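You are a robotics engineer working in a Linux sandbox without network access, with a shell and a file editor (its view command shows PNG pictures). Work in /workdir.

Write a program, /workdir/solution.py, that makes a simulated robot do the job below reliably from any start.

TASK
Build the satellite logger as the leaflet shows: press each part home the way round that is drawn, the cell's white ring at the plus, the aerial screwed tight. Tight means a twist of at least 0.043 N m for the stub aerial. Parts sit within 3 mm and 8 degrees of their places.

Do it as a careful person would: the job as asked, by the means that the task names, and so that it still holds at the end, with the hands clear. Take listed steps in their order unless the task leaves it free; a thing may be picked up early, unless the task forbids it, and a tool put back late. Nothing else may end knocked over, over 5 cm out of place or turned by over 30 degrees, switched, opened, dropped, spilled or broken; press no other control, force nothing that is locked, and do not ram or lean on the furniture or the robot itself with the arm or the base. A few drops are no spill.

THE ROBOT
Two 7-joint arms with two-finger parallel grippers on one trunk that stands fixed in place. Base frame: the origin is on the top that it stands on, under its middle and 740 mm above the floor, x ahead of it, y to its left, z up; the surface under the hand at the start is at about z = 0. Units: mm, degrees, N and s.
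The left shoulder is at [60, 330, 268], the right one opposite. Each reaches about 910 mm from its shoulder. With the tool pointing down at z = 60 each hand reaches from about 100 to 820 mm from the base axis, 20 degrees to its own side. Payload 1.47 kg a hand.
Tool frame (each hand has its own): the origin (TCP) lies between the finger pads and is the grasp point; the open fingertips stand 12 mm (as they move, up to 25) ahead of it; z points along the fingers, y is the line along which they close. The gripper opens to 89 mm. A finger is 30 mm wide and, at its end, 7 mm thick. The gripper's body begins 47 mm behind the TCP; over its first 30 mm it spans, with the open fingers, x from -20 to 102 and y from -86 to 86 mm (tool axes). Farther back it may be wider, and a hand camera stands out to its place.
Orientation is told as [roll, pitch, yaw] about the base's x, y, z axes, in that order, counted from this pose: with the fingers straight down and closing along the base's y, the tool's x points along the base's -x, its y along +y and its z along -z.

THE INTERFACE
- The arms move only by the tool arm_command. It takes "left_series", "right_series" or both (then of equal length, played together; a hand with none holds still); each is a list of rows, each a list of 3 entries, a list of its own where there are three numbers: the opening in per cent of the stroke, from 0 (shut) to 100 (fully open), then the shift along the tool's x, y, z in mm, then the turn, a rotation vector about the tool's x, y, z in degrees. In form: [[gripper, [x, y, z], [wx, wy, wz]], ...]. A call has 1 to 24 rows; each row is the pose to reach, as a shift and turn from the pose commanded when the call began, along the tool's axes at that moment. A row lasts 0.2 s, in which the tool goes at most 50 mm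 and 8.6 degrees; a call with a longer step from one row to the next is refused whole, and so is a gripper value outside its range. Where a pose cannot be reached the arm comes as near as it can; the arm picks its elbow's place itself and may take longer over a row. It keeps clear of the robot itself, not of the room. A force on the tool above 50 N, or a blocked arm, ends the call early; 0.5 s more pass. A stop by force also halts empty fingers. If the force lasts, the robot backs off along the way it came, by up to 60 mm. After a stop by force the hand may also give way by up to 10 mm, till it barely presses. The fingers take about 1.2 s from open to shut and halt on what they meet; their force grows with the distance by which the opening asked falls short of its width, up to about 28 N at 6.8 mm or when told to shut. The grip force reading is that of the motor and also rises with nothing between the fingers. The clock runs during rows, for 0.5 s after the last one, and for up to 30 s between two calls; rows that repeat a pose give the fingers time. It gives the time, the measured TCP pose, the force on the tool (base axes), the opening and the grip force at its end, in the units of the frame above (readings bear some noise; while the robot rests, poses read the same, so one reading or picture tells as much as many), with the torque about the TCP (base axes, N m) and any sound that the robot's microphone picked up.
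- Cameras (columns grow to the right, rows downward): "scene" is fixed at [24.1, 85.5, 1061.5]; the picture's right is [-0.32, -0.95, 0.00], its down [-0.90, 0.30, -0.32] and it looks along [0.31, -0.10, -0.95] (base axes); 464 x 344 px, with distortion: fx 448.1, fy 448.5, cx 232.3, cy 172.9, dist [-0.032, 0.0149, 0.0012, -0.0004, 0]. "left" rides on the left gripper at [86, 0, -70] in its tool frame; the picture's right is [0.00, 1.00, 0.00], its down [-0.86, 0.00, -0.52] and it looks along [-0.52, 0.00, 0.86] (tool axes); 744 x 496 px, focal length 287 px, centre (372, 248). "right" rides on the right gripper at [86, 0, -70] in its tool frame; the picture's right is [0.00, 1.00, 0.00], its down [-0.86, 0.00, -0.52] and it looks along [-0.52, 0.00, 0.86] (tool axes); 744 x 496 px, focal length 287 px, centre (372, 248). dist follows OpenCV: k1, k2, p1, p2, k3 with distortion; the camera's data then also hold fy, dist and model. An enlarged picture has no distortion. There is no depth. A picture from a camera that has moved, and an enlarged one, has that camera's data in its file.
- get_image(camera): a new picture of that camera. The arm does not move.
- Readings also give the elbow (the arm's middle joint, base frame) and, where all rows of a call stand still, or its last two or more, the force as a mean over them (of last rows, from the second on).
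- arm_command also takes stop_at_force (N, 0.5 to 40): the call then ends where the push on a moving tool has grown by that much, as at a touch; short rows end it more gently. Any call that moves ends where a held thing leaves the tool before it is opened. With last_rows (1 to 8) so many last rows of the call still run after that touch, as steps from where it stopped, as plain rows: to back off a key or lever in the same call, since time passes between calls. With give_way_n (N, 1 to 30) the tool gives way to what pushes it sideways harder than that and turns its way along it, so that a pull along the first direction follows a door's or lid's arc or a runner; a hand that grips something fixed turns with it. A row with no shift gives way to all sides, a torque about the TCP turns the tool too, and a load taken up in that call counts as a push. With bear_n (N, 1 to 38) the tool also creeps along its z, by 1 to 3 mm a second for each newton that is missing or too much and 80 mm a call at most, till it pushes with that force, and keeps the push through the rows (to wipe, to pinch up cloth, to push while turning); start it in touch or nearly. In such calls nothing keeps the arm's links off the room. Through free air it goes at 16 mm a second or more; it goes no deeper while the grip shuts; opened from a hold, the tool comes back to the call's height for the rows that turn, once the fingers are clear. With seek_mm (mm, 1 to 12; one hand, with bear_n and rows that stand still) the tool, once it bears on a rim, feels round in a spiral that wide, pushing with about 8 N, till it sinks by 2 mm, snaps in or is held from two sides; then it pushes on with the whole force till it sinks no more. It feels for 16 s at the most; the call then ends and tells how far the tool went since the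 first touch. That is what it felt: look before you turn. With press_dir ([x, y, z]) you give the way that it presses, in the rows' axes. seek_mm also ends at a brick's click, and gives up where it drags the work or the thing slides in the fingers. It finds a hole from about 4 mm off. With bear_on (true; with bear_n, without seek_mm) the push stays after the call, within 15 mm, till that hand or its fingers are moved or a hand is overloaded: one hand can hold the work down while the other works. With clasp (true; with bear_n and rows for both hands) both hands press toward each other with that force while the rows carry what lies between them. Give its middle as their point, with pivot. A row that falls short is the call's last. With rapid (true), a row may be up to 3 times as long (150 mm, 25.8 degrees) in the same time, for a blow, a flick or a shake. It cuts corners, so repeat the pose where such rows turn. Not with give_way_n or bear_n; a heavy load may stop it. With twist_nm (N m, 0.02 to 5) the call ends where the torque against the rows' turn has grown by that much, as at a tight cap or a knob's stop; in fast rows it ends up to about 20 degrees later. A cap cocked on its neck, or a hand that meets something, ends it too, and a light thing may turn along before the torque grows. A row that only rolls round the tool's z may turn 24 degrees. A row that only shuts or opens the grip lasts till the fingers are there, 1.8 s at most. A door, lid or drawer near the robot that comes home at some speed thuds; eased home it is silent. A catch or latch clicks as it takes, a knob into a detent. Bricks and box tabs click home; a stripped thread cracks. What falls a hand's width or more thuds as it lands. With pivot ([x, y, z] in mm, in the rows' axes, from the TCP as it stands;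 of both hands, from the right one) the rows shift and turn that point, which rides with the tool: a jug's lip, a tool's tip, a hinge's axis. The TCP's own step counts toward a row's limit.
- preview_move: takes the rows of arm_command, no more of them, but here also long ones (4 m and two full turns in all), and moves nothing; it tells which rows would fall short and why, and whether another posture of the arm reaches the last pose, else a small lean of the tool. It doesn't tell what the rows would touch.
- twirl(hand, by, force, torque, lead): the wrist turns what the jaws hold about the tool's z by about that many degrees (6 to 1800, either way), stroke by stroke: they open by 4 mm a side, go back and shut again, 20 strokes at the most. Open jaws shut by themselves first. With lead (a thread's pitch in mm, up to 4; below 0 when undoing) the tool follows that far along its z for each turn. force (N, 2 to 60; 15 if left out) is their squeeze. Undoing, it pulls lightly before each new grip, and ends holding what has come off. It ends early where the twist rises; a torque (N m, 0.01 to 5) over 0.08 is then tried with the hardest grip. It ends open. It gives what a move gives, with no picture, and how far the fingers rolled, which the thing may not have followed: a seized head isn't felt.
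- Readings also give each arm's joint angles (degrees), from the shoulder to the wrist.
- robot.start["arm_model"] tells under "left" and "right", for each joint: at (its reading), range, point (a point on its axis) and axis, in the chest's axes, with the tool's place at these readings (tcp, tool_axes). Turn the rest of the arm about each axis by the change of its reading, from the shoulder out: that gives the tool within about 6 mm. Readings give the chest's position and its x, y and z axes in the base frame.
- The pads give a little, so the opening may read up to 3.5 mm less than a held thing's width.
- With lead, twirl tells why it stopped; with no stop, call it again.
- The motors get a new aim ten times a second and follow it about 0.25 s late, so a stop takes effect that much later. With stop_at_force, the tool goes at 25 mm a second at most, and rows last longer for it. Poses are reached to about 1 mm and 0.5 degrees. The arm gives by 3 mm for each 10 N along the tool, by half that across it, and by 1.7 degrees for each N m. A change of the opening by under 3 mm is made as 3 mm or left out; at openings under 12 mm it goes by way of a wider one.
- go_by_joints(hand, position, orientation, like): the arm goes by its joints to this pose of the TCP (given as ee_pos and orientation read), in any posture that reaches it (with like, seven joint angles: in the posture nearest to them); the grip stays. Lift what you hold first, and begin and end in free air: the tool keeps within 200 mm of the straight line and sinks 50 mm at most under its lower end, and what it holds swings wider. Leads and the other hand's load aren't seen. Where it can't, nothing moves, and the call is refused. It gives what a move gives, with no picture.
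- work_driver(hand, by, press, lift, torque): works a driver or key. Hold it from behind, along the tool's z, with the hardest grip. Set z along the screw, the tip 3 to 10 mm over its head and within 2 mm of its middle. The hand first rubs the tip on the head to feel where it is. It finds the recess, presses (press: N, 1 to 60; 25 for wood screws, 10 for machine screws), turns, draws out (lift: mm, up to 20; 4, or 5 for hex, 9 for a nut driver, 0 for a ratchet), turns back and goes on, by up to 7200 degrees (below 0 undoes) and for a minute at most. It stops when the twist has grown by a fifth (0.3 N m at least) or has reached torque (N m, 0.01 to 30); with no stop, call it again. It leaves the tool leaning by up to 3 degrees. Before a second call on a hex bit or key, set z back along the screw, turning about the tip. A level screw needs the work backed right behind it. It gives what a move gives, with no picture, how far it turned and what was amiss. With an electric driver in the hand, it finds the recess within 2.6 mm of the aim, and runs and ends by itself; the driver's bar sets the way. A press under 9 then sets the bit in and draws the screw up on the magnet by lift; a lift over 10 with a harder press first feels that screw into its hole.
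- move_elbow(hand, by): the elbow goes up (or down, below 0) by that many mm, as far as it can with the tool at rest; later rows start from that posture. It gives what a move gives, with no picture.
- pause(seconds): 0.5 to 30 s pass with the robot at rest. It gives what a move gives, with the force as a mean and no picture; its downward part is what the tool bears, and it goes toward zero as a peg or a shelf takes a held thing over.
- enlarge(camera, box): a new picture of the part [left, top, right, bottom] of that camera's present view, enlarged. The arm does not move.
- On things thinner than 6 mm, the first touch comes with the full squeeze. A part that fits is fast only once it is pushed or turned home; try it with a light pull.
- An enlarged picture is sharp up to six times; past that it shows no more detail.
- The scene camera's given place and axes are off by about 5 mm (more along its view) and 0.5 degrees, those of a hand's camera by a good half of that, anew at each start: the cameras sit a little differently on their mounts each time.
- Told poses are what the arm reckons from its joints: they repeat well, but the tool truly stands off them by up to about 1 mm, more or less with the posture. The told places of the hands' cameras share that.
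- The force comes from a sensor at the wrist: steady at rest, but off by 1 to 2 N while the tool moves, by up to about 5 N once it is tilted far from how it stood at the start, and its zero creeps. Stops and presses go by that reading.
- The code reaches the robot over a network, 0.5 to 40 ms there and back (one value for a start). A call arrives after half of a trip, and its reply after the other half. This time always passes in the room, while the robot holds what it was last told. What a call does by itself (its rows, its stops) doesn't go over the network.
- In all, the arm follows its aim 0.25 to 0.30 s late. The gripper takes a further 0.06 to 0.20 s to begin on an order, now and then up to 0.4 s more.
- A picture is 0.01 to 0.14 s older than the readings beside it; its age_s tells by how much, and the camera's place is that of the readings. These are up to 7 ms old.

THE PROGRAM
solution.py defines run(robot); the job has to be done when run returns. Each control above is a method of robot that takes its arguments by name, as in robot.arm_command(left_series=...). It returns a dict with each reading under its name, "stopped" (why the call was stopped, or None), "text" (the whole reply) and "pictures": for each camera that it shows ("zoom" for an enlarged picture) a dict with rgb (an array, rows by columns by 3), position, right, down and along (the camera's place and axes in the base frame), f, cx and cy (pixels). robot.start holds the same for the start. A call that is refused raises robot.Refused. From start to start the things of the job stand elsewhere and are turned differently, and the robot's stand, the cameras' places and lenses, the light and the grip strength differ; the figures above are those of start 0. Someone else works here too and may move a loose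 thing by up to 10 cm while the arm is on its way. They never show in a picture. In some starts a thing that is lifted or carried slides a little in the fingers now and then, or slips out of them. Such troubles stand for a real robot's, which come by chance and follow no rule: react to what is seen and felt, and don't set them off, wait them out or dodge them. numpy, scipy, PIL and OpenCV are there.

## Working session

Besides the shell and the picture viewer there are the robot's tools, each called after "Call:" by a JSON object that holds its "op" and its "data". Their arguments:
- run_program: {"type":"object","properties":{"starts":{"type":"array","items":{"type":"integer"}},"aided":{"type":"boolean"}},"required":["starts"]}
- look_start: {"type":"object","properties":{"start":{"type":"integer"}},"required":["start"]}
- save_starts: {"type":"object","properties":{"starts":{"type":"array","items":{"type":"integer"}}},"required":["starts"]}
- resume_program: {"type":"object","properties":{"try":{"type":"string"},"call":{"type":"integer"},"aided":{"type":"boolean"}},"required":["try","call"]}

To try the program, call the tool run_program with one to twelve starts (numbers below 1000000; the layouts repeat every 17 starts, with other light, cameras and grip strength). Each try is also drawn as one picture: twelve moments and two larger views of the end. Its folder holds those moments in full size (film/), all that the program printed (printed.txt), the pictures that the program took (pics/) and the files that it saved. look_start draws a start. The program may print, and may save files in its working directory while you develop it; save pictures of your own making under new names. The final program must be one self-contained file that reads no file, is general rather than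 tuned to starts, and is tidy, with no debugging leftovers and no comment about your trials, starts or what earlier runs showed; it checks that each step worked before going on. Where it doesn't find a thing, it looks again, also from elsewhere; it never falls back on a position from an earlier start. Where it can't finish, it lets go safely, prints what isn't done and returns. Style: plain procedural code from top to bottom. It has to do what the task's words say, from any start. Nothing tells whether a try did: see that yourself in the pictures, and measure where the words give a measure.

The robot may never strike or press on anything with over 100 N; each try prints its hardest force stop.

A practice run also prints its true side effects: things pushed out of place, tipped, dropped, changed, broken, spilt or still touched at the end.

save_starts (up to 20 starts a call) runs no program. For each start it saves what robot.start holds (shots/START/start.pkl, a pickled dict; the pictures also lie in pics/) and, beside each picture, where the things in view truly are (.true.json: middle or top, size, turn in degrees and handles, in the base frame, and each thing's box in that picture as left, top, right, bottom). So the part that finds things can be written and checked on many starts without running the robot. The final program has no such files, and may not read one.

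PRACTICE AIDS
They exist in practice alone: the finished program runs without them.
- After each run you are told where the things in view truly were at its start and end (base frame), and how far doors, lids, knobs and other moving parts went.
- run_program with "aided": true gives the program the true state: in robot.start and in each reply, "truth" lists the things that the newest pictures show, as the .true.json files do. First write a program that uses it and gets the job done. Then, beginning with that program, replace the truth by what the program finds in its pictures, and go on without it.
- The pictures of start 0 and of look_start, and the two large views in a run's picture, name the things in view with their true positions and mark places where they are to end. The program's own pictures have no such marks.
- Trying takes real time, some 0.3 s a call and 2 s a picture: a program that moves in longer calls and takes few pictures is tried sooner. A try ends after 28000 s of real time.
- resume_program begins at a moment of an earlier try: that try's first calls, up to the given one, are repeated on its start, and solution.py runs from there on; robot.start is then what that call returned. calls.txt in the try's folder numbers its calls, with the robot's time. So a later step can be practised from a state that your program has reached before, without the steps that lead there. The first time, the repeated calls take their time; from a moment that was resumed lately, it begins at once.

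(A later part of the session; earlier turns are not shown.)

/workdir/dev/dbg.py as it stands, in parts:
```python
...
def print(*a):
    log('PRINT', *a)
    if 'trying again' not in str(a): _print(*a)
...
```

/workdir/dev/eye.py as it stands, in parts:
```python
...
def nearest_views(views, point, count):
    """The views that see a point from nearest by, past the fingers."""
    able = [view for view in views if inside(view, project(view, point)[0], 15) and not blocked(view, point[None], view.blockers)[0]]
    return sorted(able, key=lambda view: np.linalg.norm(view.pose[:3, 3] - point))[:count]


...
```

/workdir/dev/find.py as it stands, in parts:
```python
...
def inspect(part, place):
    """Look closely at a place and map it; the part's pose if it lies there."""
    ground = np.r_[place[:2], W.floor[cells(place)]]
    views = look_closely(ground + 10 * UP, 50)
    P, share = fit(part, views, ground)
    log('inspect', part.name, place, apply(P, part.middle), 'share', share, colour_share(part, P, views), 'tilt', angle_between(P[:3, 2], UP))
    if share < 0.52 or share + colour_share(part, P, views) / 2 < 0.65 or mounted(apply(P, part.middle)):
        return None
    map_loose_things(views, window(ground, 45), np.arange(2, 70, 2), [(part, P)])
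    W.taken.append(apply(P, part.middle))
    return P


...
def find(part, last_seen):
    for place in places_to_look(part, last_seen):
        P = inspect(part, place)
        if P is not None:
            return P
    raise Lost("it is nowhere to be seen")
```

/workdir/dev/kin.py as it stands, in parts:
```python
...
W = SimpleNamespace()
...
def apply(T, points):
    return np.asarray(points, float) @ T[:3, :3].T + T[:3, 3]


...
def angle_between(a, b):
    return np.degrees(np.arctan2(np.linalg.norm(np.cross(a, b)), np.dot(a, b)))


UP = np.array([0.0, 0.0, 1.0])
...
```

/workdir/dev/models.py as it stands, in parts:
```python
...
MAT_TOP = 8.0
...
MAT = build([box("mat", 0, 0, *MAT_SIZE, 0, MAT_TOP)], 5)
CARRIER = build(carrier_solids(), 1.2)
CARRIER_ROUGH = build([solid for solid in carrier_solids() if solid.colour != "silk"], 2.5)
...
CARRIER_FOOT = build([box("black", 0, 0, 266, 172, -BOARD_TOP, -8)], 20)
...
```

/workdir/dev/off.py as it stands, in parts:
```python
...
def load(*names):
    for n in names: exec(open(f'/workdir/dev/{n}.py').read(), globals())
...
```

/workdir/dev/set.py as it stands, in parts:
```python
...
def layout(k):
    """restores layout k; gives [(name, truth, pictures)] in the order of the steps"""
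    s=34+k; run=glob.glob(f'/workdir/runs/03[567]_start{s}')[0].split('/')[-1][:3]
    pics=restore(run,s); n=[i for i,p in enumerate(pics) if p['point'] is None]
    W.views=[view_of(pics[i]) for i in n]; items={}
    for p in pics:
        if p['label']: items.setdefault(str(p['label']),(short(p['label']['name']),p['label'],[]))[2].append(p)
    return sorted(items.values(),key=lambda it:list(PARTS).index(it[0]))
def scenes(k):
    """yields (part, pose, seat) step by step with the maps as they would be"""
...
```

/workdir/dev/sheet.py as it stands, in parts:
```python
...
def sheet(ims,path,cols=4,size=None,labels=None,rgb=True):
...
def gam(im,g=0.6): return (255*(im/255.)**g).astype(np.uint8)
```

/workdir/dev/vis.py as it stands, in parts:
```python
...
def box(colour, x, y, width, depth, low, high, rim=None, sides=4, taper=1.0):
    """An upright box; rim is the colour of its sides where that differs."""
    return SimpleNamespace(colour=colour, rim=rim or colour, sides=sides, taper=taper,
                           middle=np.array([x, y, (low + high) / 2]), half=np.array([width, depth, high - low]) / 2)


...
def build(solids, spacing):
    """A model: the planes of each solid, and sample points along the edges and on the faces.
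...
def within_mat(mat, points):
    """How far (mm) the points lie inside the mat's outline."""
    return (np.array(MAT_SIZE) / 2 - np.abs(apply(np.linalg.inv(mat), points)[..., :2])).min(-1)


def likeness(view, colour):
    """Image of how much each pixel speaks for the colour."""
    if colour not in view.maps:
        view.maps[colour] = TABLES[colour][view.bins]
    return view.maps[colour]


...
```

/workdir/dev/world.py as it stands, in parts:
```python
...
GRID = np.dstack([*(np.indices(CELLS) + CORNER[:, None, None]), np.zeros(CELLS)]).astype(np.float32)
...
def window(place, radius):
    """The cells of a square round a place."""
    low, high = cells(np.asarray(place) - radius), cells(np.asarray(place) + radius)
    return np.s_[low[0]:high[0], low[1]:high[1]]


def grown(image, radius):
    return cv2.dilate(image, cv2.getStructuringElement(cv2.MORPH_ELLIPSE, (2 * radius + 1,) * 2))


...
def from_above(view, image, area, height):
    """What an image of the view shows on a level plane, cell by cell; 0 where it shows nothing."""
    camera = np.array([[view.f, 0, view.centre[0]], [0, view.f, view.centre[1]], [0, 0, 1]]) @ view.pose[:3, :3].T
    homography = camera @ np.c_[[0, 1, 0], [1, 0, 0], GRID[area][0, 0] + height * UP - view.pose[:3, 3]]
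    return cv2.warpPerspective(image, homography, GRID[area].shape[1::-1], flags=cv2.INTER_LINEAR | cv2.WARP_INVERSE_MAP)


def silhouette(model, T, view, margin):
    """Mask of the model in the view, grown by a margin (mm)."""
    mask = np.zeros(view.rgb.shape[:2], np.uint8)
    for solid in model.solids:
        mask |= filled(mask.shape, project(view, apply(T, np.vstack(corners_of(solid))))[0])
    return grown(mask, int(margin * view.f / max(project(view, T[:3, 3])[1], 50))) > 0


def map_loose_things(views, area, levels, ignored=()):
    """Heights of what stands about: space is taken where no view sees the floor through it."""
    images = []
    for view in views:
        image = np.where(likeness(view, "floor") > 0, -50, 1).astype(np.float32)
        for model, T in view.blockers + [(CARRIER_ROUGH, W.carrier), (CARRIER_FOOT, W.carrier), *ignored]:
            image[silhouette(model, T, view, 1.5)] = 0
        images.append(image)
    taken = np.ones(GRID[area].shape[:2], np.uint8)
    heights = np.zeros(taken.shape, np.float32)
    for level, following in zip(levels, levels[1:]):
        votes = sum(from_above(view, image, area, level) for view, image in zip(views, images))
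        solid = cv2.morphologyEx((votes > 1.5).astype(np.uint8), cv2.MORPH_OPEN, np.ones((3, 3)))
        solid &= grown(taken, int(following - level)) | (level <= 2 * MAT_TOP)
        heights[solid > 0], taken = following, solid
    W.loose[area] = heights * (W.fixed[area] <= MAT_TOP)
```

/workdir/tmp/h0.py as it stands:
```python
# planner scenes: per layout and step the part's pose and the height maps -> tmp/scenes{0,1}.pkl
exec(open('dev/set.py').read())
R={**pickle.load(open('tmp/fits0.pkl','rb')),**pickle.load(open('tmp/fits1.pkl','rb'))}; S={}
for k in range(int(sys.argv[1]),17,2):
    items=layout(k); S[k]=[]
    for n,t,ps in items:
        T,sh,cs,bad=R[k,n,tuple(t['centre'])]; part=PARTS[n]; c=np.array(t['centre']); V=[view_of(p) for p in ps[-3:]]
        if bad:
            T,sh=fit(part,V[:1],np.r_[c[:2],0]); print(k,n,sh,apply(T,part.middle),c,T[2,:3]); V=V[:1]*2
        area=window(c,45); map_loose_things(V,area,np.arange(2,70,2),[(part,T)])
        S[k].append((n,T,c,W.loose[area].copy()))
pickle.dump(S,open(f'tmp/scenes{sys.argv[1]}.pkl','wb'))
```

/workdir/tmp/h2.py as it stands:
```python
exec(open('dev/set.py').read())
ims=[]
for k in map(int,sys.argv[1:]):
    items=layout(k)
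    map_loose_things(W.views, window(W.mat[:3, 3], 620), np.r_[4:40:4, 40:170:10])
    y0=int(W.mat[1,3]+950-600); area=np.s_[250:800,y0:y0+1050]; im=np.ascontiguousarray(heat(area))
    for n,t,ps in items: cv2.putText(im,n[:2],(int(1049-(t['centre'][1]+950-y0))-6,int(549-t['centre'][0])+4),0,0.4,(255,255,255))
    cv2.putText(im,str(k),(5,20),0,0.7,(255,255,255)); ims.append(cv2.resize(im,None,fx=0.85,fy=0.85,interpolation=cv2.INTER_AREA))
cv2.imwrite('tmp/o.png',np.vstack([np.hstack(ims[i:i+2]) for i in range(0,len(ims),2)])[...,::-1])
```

View /workdir/start0/pics/000_scene.png

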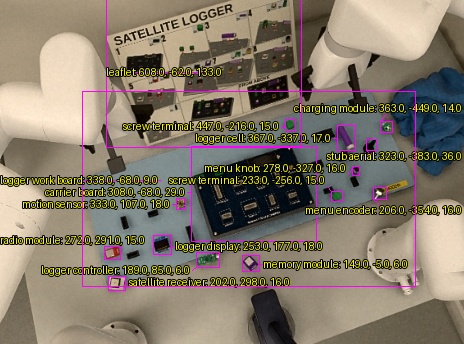

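```bash
cd /workdir && cat > tmp/h3.py <<'E'
exec(open('dev/set.py').read())
for k in range(17):
    out=[]
    for part,P,seat in scenes(k):
        c=apply(P,part.middle); l=apply(np.linalg.inv(W.mat),c)
        out.append('%s(%.0f,%.0f,%.0f t%.0f%s)'%(part.name[:2],*c,angle_between(P[2,:3],seat[2,:3]),'' if within_mat(W.mat,c)>0 else ' T'))
    print(k,'mat %.0f %.0f'%tuple(W.mat[:2,3]),' '.join(out))
E
python3 tmp/h3.py; time python3 tmp/h2.py 0 5 12 14
```

```text
0 mat 338 -68 te(446,-217,14 t90) te(233,-258,14 t90) ce(367,-338,17 t9) re(202,299,18 t1) co(189,83,6 t1 T) ra(273,291,16 t0) se(333,105,19 t0) di(253,175,20 t0) me(150,-7,8 t0 T) ch(363,-449,16 t1) en(208,-357,18 t112) kn(278,-327,16 t1) ae(323,-383,34 t0)
1 mat 338 33 te(475,-67,14 t90) te(207,-293,14 t89) ce(442,-207,17 t5) re(169,132,11 t1 T) co(327,398,15 t0) ra(381,295,16 t0) se(333,208,19 t0) di(253,278,20 t0) me(206,200,15 t43) ch(177,-78,8 t1 T) en(314,-246,18 t112) kn(389,-286,16 t0) ae(324,-283,34 t0)
2 mat 338 31 te(379,160,14 t91) te(377,-265,15 t90) ce(392,-194,20 t1) re(177,351,11 t2 T) co(86,168,6 t3 T) ra(357,365,16 t43) se(332,206,19 t1) di(252,276,20 t1) me(379,301,16 t0) ch(167,-318,8 t5 T) en(177,-31,10 t112 T) kn(116,-253,8 t1 T) ae(323,-283,35 t0)
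3 mat 338 -66 te(429,-244,14 t90) te(218,-445,14 t89) ce(348,-304,17 t1) re(333,303,19 t0) co(341,212,15 t1) ra(205,236,16 t0) se(332,108,19 t0) di(252,178,20 t0) me(159,139,8 t1 T) ch(418,-373,16 t1) en(369,-381,17 t112) kn(326,-350,16 t0) ae(324,-382,34 t0)
4 mat 337 -67 te(455,-234,14 t90) te(261,-376,14 t90) ce(394,-292,20 t2) re(211,120,19 t2) co(60,194,7 t0 T) ra(278,300,17 t0) se(332,108,19 t1) di(252,178,20 t1) me(385,264,16 t0) ch(146,-131,7 t1 T) en(146,-183,10 t43 T) kn(226,-448,15 t1) ae(324,-383,34 t0)
5 mat 339 -67 te(475,-92,14 t90) te(246,-330,14 t89) ce(394,-293,21 t1) re(227,299,19 t2) co(205,105,15 t0) ra(293,252,16 t0) se(334,108,19 t0) di(254,178,20 t0) me(120,-40,9 t1 T) ch(428,-346,16 t1) en(221,-270,17 t112) kn(402,-386,16 t1) ae(324,-383,34 t0)
6 mat 337 34 te(449,54,14 t89) te(156,-220,5 t92 T) ce(417,-239,17 t22) re(167,162,11 t0 T) co(258,400,15 t0) ra(386,312,16 t0) se(332,207,19 t1) di(252,277,20 t0) me(202,352,16 t0) ch(63,-186,7 t1 T) en(277,-151,20 t93) kn(123,-129,7 t1 T) ae(323,-282,34 t0)
7 mat 338 -167 te(446,-246,13 t90) te(148,-390,5 t89 T) ce(427,-450,16 t1) re(228,172,18 t30) co(86,146,6 t1 T) ra(352,200,16 t0) se(333,7,19 t0) di(252,77,20 t0) me(379,89,16 t1) ch(287,-546,15 t0) en(333,-517,17 t112) kn(190,-234,8 t1 T) ae(325,-482,34 t0)
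8 mat 286 83 te(400,119,14 t90) te(261,-267,14 t89) ce(334,-192,19 t4) re(238,384,19 t1) co(73,152,7 t0 T) ra(303,439,16 t0) se(283,256,19 t0) di(203,326,20 t0) me(95,439,8 t0 T) ch(141,-257,8 t1 T) en(252,-151,18 t112) kn(157,-117,16 t1) ae(272,-233,34 t0)
9 mat 338 -66 te(472,-80,14 t90) te(246,-440,14 t90) ce(422,-358,17 t10) re(215,278,19 t1) co(147,25,7 t0 T) ra(167,214,7 t0 T) se(332,106,18 t0) di(252,176,20 t0) me(209,109,16 t0) ch(132,-155,7 t1 T) en(215,-266,17 t111) kn(284,-445,15 t1) ae(323,-383,34 t0)
10 mat 337 -16 te(476,-141,14 t90) te(379,-301,14 t90) ce(417,-311,17 t6) re(170,5,10 t0 T) co(185,230,6 t0 T) ra(302,220,16 t0) se(333,158,19 t0) di(252,228,20 t0) me(86,55,8 t0 T) ch(367,-242,17 t72) en(267,-436,12 t0 T) kn(93,-146,8 t0 T) ae(323,-332,34 t0)
11 mat 337 -67 te(328,24,15 t90) te(366,-473,8 t91 T) ce(444,-358,17 t2) re(342,280,19 t2) co(284,245,15 t3) ra(281,37,16 t0) se(332,106,19 t0) di(252,176,20 t1) me(133,-56,8 t0 T) ch(205,-335,16 t1) en(240,-269,18 t112) kn(284,-302,16 t1) ae(323,-382,34 t0)
12 mat 337 82 te(412,-114,14 t90) te(321,-299,14 t90) ce(411,-171,16 t9) re(222,442,19 t2) co(49,150,7 t0 T) ra(114,106,8 t0 T) se(333,258,19 t0) di(252,328,20 t0) me(388,444,16 t0) ch(384,-272,16 t1) en(273,-141,18 t112) kn(103,-38,9 t1 T) ae(324,-232,34 t0)
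13 mat 285 -15 te(384,-46,15 t90) te(363,-342,14 t91) ce(344,-243,21 t2) re(332,265,19 t1) co(68,236,6 t0 T) ra(75,107,9 t0 T) se(283,157,19 t0) di(202,226,20 t1) me(123,37,9 t0 T) ch(248,-371,17 t1) en(298,-369,17 t111) kn(389,-293,16 t0) ae(272,-332,35 t0)
14 mat 338 -167 te(506,-216,8 t90 T) te(369,-526,15 t90) ce(445,-425,17 t6) re(169,-87,11 t2 T) co(97,-111,6 t0 T) ra(126,173,9 t0 T) se(333,7,19 t0) di(252,77,20 t1) me(282,192,16 t1) ch(216,-450,15 t1) en(207,-332,16 t122) kn(225,-528,15 t1) ae(324,-483,34 t1)
15 mat 338 34 te(348,-146,14 t90) te(398,-337,14 t91) ce(395,-192,20 t3) re(178,97,11 t0 T) co(387,279,14 t0) ra(210,400,15 t0) se(332,207,19 t0) di(252,277,20 t0) me(112,90,8 t1 T) ch(63,-148,6 t1 T) en(439,-199,17 t112) kn(238,-134,16 t1) ae(324,-282,34 t0)
16 mat 337 34 te(344,-42,14 t90) te(172,-161,8 t90 T) ce(366,-252,16 t0) re(281,330,18 t1) co(190,324,6 t1 T) ra(334,345,21 t0) se(333,205,19 t0) di(253,276,20 t0) me(147,207,7 t1 T) ch(281,-335,16 t2) en(264,-96,18 t112) kn(202,-283,16 t1) ae(323,-282,34 t0)
real	0m11.706s
user	0m12.579s
sys	0m0.782s
```

View /workdir/tmp/o.png

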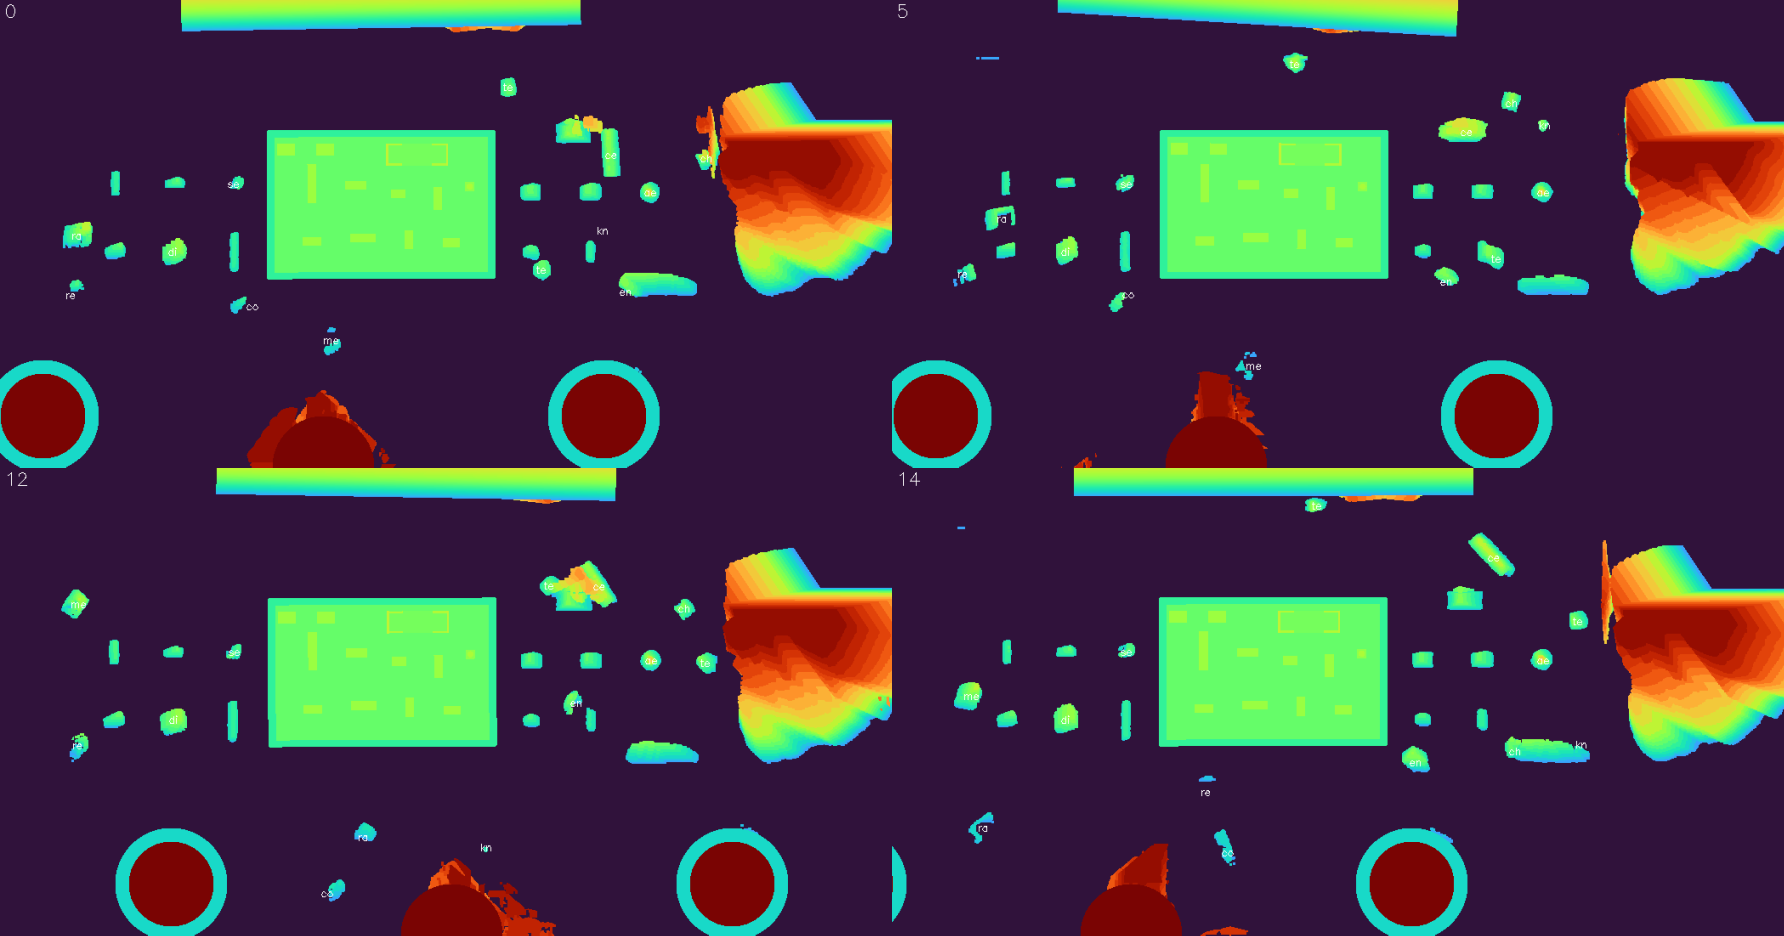

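```bash
cd /workdir && cat dev/sheet.py | head -40; cat > tmp/h4.py <<'E'
exec(open('dev/set.py').read())
ims=[]
for a in sys.argv[1:]:
    k,i=map(int,a.split(':')); items=layout(k); n,t,ps=items[i]
    for p in ps[-3:]: ims.append(cv2.resize(gam(p['rgb'],0.7),(558,372)))
cv2.imwrite('tmp/o.png',np.vstack([np.hstack(ims[i:i+3]) for i in range(0,len(ims),3)])[...,::-1])
E
python3 tmp/h4.py 11:1 10:4 14:0; python3 -c "
import json,glob
for t in json.load(open(glob.glob('/workdir/shots/11/pics/*scene*.true.json')[0])):
    print(t) if any(k in str(t) for k in ('shirt','leaflet','work')) else 0
" | cut -c1-400
```

```text
import cv2,numpy as np
def sheet(ims,path,cols=4,size=None,labels=None,rgb=True):
    out=[]
    for i,im in enumerate(ims):
        im=np.ascontiguousarray(im)
        if im.ndim==2: im=np.dstack([im]*3)
        if rgb: im=np.ascontiguousarray(im[...,::-1])
        if size: im=cv2.resize(im,size,interpolation=cv2.INTER_AREA)
        if labels: cv2.putText(im,str(labels[i]),(3,14),0,0.45,(0,255,255),1)
        out.append(im)
    while len(out)%cols: out.append(np.zeros_like(out[0]))
    cv2.imwrite(path,np.vstack([np.hstack(out[i:i+cols]) for i in range(0,len(out),cols)]))
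def proj(c,P):
    d=np.asarray(P,float)-c['position']; z=d@c['along']
    return np.stack([c['cx']+c['f']*(d@c['right'])/z, c['cy']+c['f']*(d@c['down'])/z],-1)
def rect(c,O,U,V,ur,vr,s,grid=10,lab=1,off=0.0):
    """picture resampled on plane O+u*U+v*V; u to the right, v down"""
    u=np.arange(ur[0],ur[1],1/s); v=np.arange(vr[0],vr[1],1/s)
    P=np.asarray(O,float)+u[None,:,None]*np.asarray(U,float)+v[:,None,None]*np.asarray(V,float)
    q=(proj(c,P)-off).astype(np.float32)
    im=cv2.remap(c['rgb'],q[...,0],q[...,1],cv2.INTER_LINEAR).copy()
    if grid:
        o=im.copy()
        for a in np.arange(np.ceil(ur[0]/grid)*grid,ur[1],grid):
            x=int(round((a-ur[0])*s)); cv2.line(o,(x,0),(x,im.shape[0]),(255,255,0) if a else (255,0,0),1)
        for a in np.arange(np.ceil(vr[0]/grid)*grid,vr[1],grid):
            y=int(round((a-vr[0])*s)); cv2.line(o,(0,y),(im.shape[1],y),(255,255,0) if a else (255,0,0),1)
        im=cv2.addWeighted(im,0.7,o,0.3,0)
        for a in np.arange(np.ceil(ur[0]/grid/lab)*grid*lab,ur[1],grid*lab):
            cv2.putText(im,'%g'%a,(int((a-ur[0])*s)+1,im.shape[0]-3),0,0.35,(255,255,255),1)
        for a in np.arange(np.ceil(vr[0]/grid/lab)*grid*lab,vr[1],grid*lab):
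            cv2.putText(im,'%g'%a,(1,int((a-vr[0])*s)-1),0,0.35,(255,255,255),1)
    return im
def gam(im,g=0.6): return (255*(im/255.)**g).astype(np.uint8)
```

View /workdir/tmp/o.png

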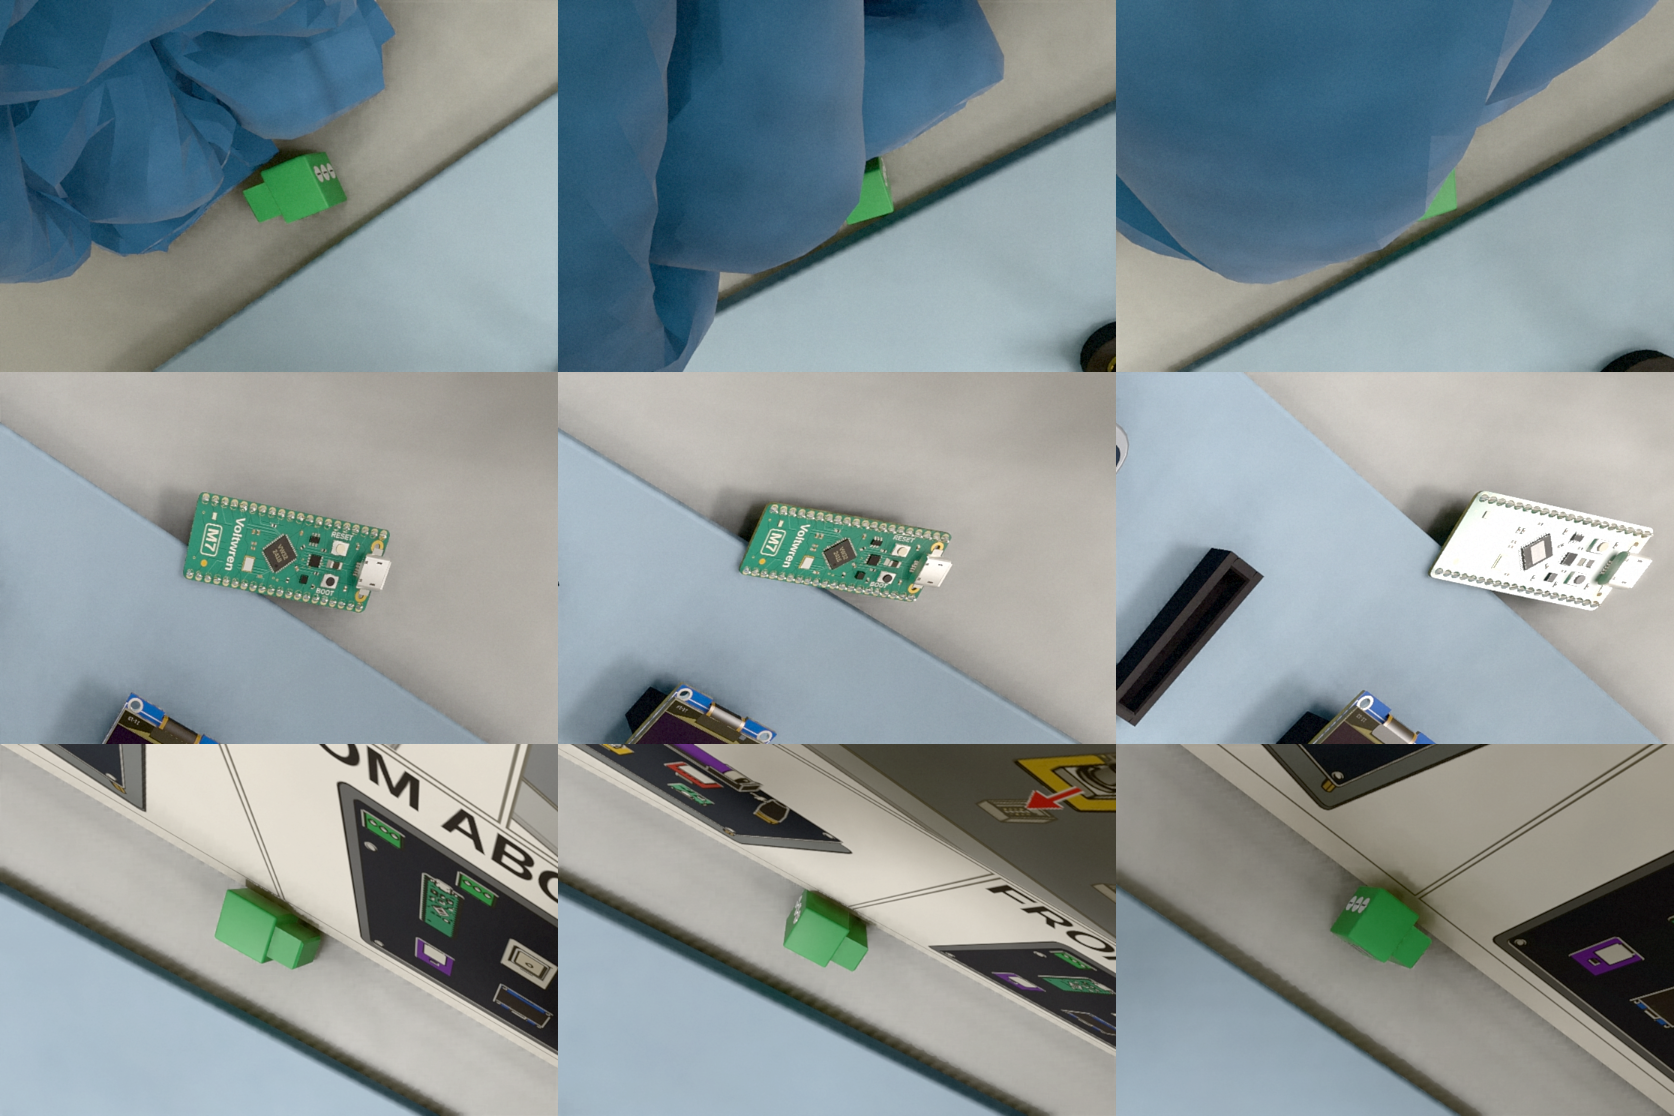

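```bash
cd /workdir && cat > tmp/h5.py <<'E'
exec(open('dev/set.py').read())
ims=[]
for k in (0,9,14):
    items=layout(k)
    for c in ([-120,-325,0],[-290,0,0]):
        p=apply(W.mat,c) if c[1] else np.array([30.,0,0]); area=window(p,110)
        for v in nearest_views(W.views,p+8*UP,2)[:2]:
            im=from_above(v,v.rgb,area,8 if c[1] else 0)[::-1,::-1]; im=cv2.resize(gam(np.ascontiguousarray(im),0.7),None,fx=1.8,fy=1.8)
            if c[1]:
                q=apply(W.mat,np.array([[-135,-388,0],[-105,-388,0],[-105,-270,0],[-135,-270,0]])); q=(219-(q-GRID[area][0,0])[:,1::-1])*1.8
                cv2.polylines(im,[q.astype(np.int32)],True,(255,0,0))
            else:
                cv2.circle(im,(int(109*1.8),int((219-80)*1.8)),108,(255,0,0))
            ims.append(im)
sheet(ims,'tmp/o.png',4)
E
python3 tmp/h5.py
```

```text
(no output)
```

View /workdir/tmp/o.png

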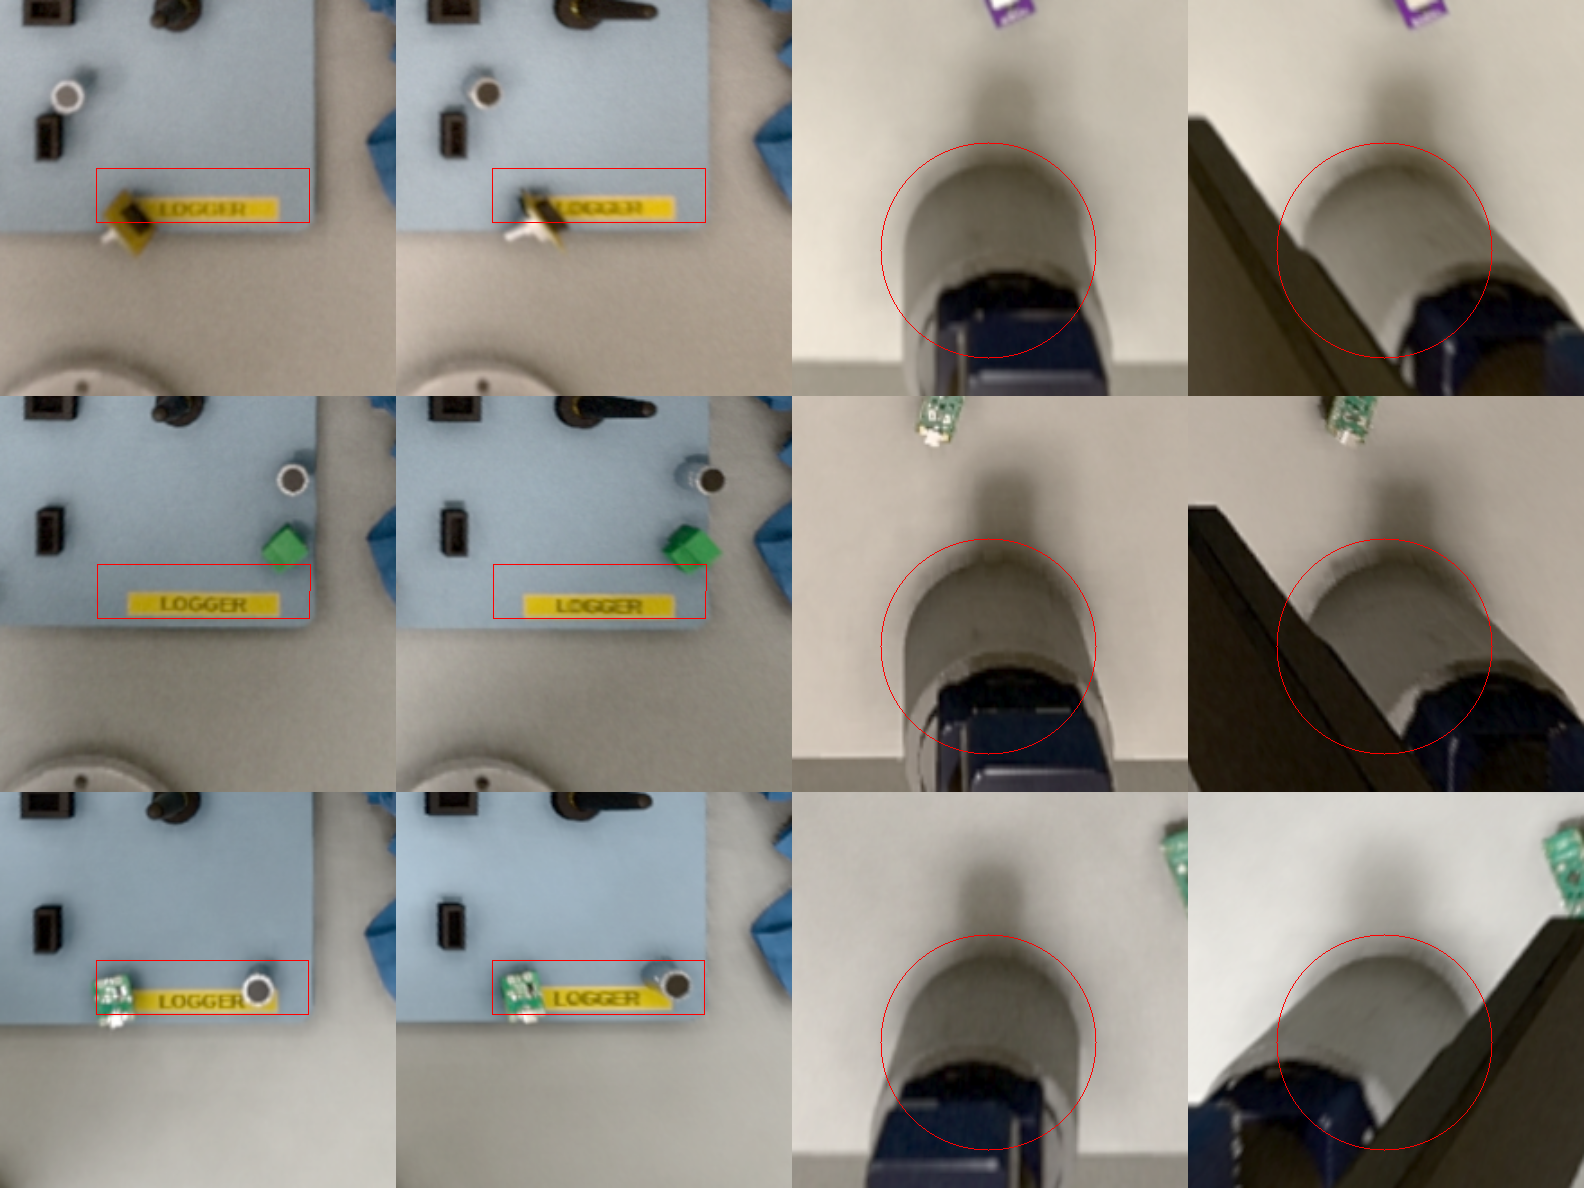

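```bash
cd /workdir && cp -r dev dev_bak_037 && python3 - <<'E'
s=open('dev/world.py').read()
i=s.index('def map_loose_things')
s=s[:i]+'''def carve(views, images, area, levels):
    """Heights up to which two views or more show something (1) and none shows past it (-50)."""
    heights = np.zeros(GRID[area].shape[:2], np.float32)
    for level, following in zip(levels, levels[1:]):
        votes = sum(from_above(view, image, area, level) for view, image in zip(views, images))
        solid = cv2.morphologyEx((votes > 1.5).astype(np.uint8), cv2.MORPH_OPEN, np.ones((3, 3))) > 0
        heights[solid & ((grown(heights, int(following - level)) == level) | (level < 32))] = following
    return heights


def map_loose_things(views, area, step, ignored=()):
    """Heights of what stands about. Only black things, like the aerial, and cloth are taken to stand tall."""
    low, black, cloth = [], [], []
    for view in views:
        known = np.any([silhouette(model, T, view, 1.5) for model, T in
                        view.blockers + [(CARRIER_ROUGH, W.carrier), (CARRIER_FOOT, W.carrier), (LABEL, W.mat), *ignored]], axis=0)
        dark = cv2.morphologyEx((likeness(view, "black") > 0).astype(np.uint8), cv2.MORPH_CLOSE, np.ones((5, 5))) > 0
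        low.append(np.select([known, dark | (likeness(view, "floor") < 0)], [0, 1], -50).astype(np.float32))
        black.append(np.select([known, grown(dark.astype(np.uint8), 1) > 0], [0, 1], -50).astype(np.float32))
        cloth.append(np.select([known | dark, likeness(view, "cloth") > 0], [0, 1], -50).astype(np.float32))
    tall = np.maximum(carve(views, black, area, np.arange(12, 72, 2 * step)), carve(views, cloth, area, np.arange(12, 160, 10)))
    heights = np.minimum(carve(views, low, area, np.arange(step, 33, step)), W.floor[area] + 22)
    W.loose[area] = np.maximum(heights, tall * (tall > 40) * (GRID[area][..., 0] > 130)) * (W.fixed[area] <= MAT_TOP)
'''
open('dev/world.py','w').write(s)
s=open('dev/models.py').read()
s=s.replace('CARRIER = build(','LABEL = build([box("yellow", -127.5, -329, 14, 85, MAT_TOP - 0.1, MAT_TOP)], 20)\nCARRIER = build(',1)
open('dev/models.py','w').write(s)
import re
s=open('dev/eye.py').read().replace('np.r_[4:40:4, 40:170:10]','4'); open('dev/eye.py','w').write(s)
s=open('dev/find.py').read().replace('np.arange(2, 70, 2)','2'); open('dev/find.py','w').write(s)
s=open('tmp/h2.py').read().replace('np.r_[4:40:4, 40:170:10]','4'); open('tmp/h2.py','w').write(s)
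s=open('tmp/h0.py').read().replace('np.arange(2,70,2)','2'); open('tmp/h0.py','w').write(s)
E
time python3 tmp/h2.py 0 5 12 14
```

```text
real	0m17.744s
user	0m16.193s
sys	0m1.247s
```

View /workdir/tmp/o.png

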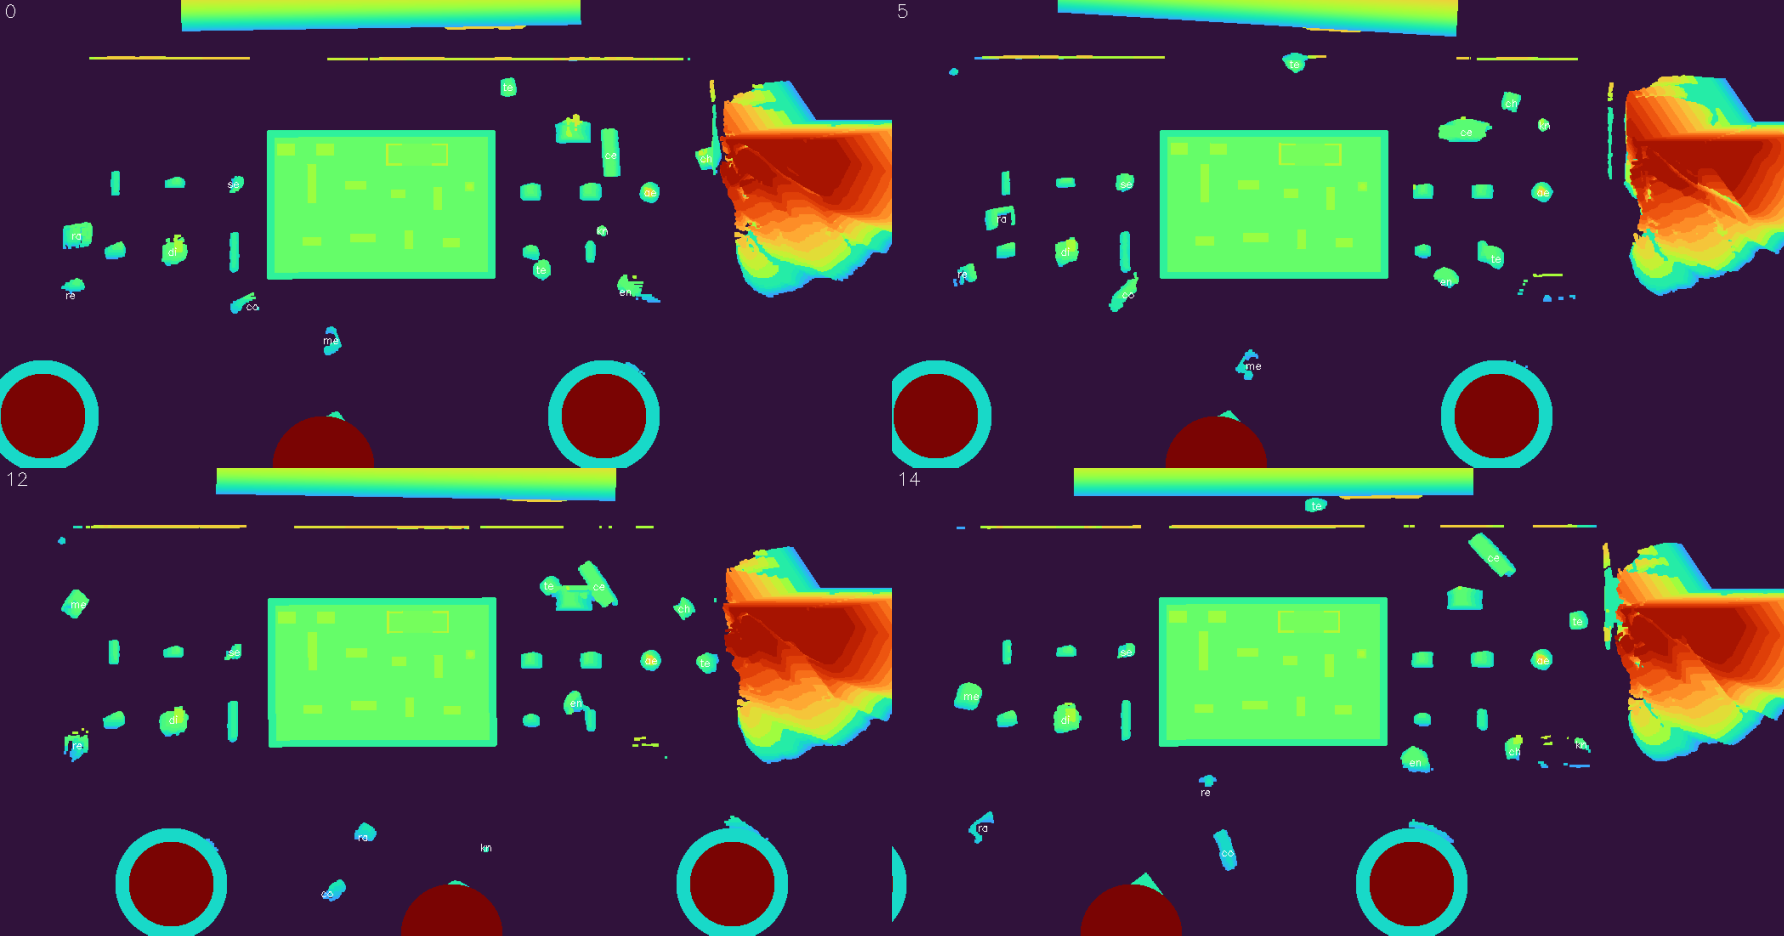

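```bash
cd /workdir && sed -i 's/cv2.MORPH_OPEN, np.ones((3, 3))) > 0/cv2.MORPH_OPEN, np.ones((5, 5))) > 0/' dev/world.py && cat >> tmp/h2.py <<'E'
E
sed -i 's/^    for n,t,ps in items: cv2.putText/    print(k,[W.loose[window(t["centre"],8)].max() for n,t,ps in items])\n&/' tmp/h2.py; time python3 tmp/h2.py 0 3 8 14
```

```text
0 [np.float32(30.0), np.float32(30.0), np.float32(30.0), np.float32(16.0), np.float32(22.0), np.float32(30.0), np.float32(24.0), np.float32(44.0), np.float32(16.0), np.float32(30.0), np.float32(30.0), np.float32(30.0), np.float32(68.0)]
3 [np.float32(30.0), np.float32(30.0), np.float32(30.0), np.float32(24.0), np.float32(30.0), np.float32(28.0), np.float32(24.0), np.float32(44.0), np.float32(20.0), np.float32(30.0), np.float32(30.0), np.float32(30.0), np.float32(60.0)]
8 [np.float32(30.0), np.float32(30.0), np.float32(30.0), np.float32(24.0), np.float32(22.0), np.float32(28.0), np.float32(30.0), np.float32(44.0), np.float32(20.0), np.float32(20.0), np.float32(30.0), np.float32(30.0), np.float32(60.0)]
14 [np.float32(22.0), np.float32(30.0), np.float32(30.0), np.float32(12.0), np.float32(16.0), np.float32(16.0), np.float32(28.0), np.float32(44.0), np.float32(30.0), np.float32(30.0), np.float32(30.0), np.float32(28.0), np.float32(68.0)]
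real	0m17.136s
user	0m15.670s
sys	0m1.149s
```

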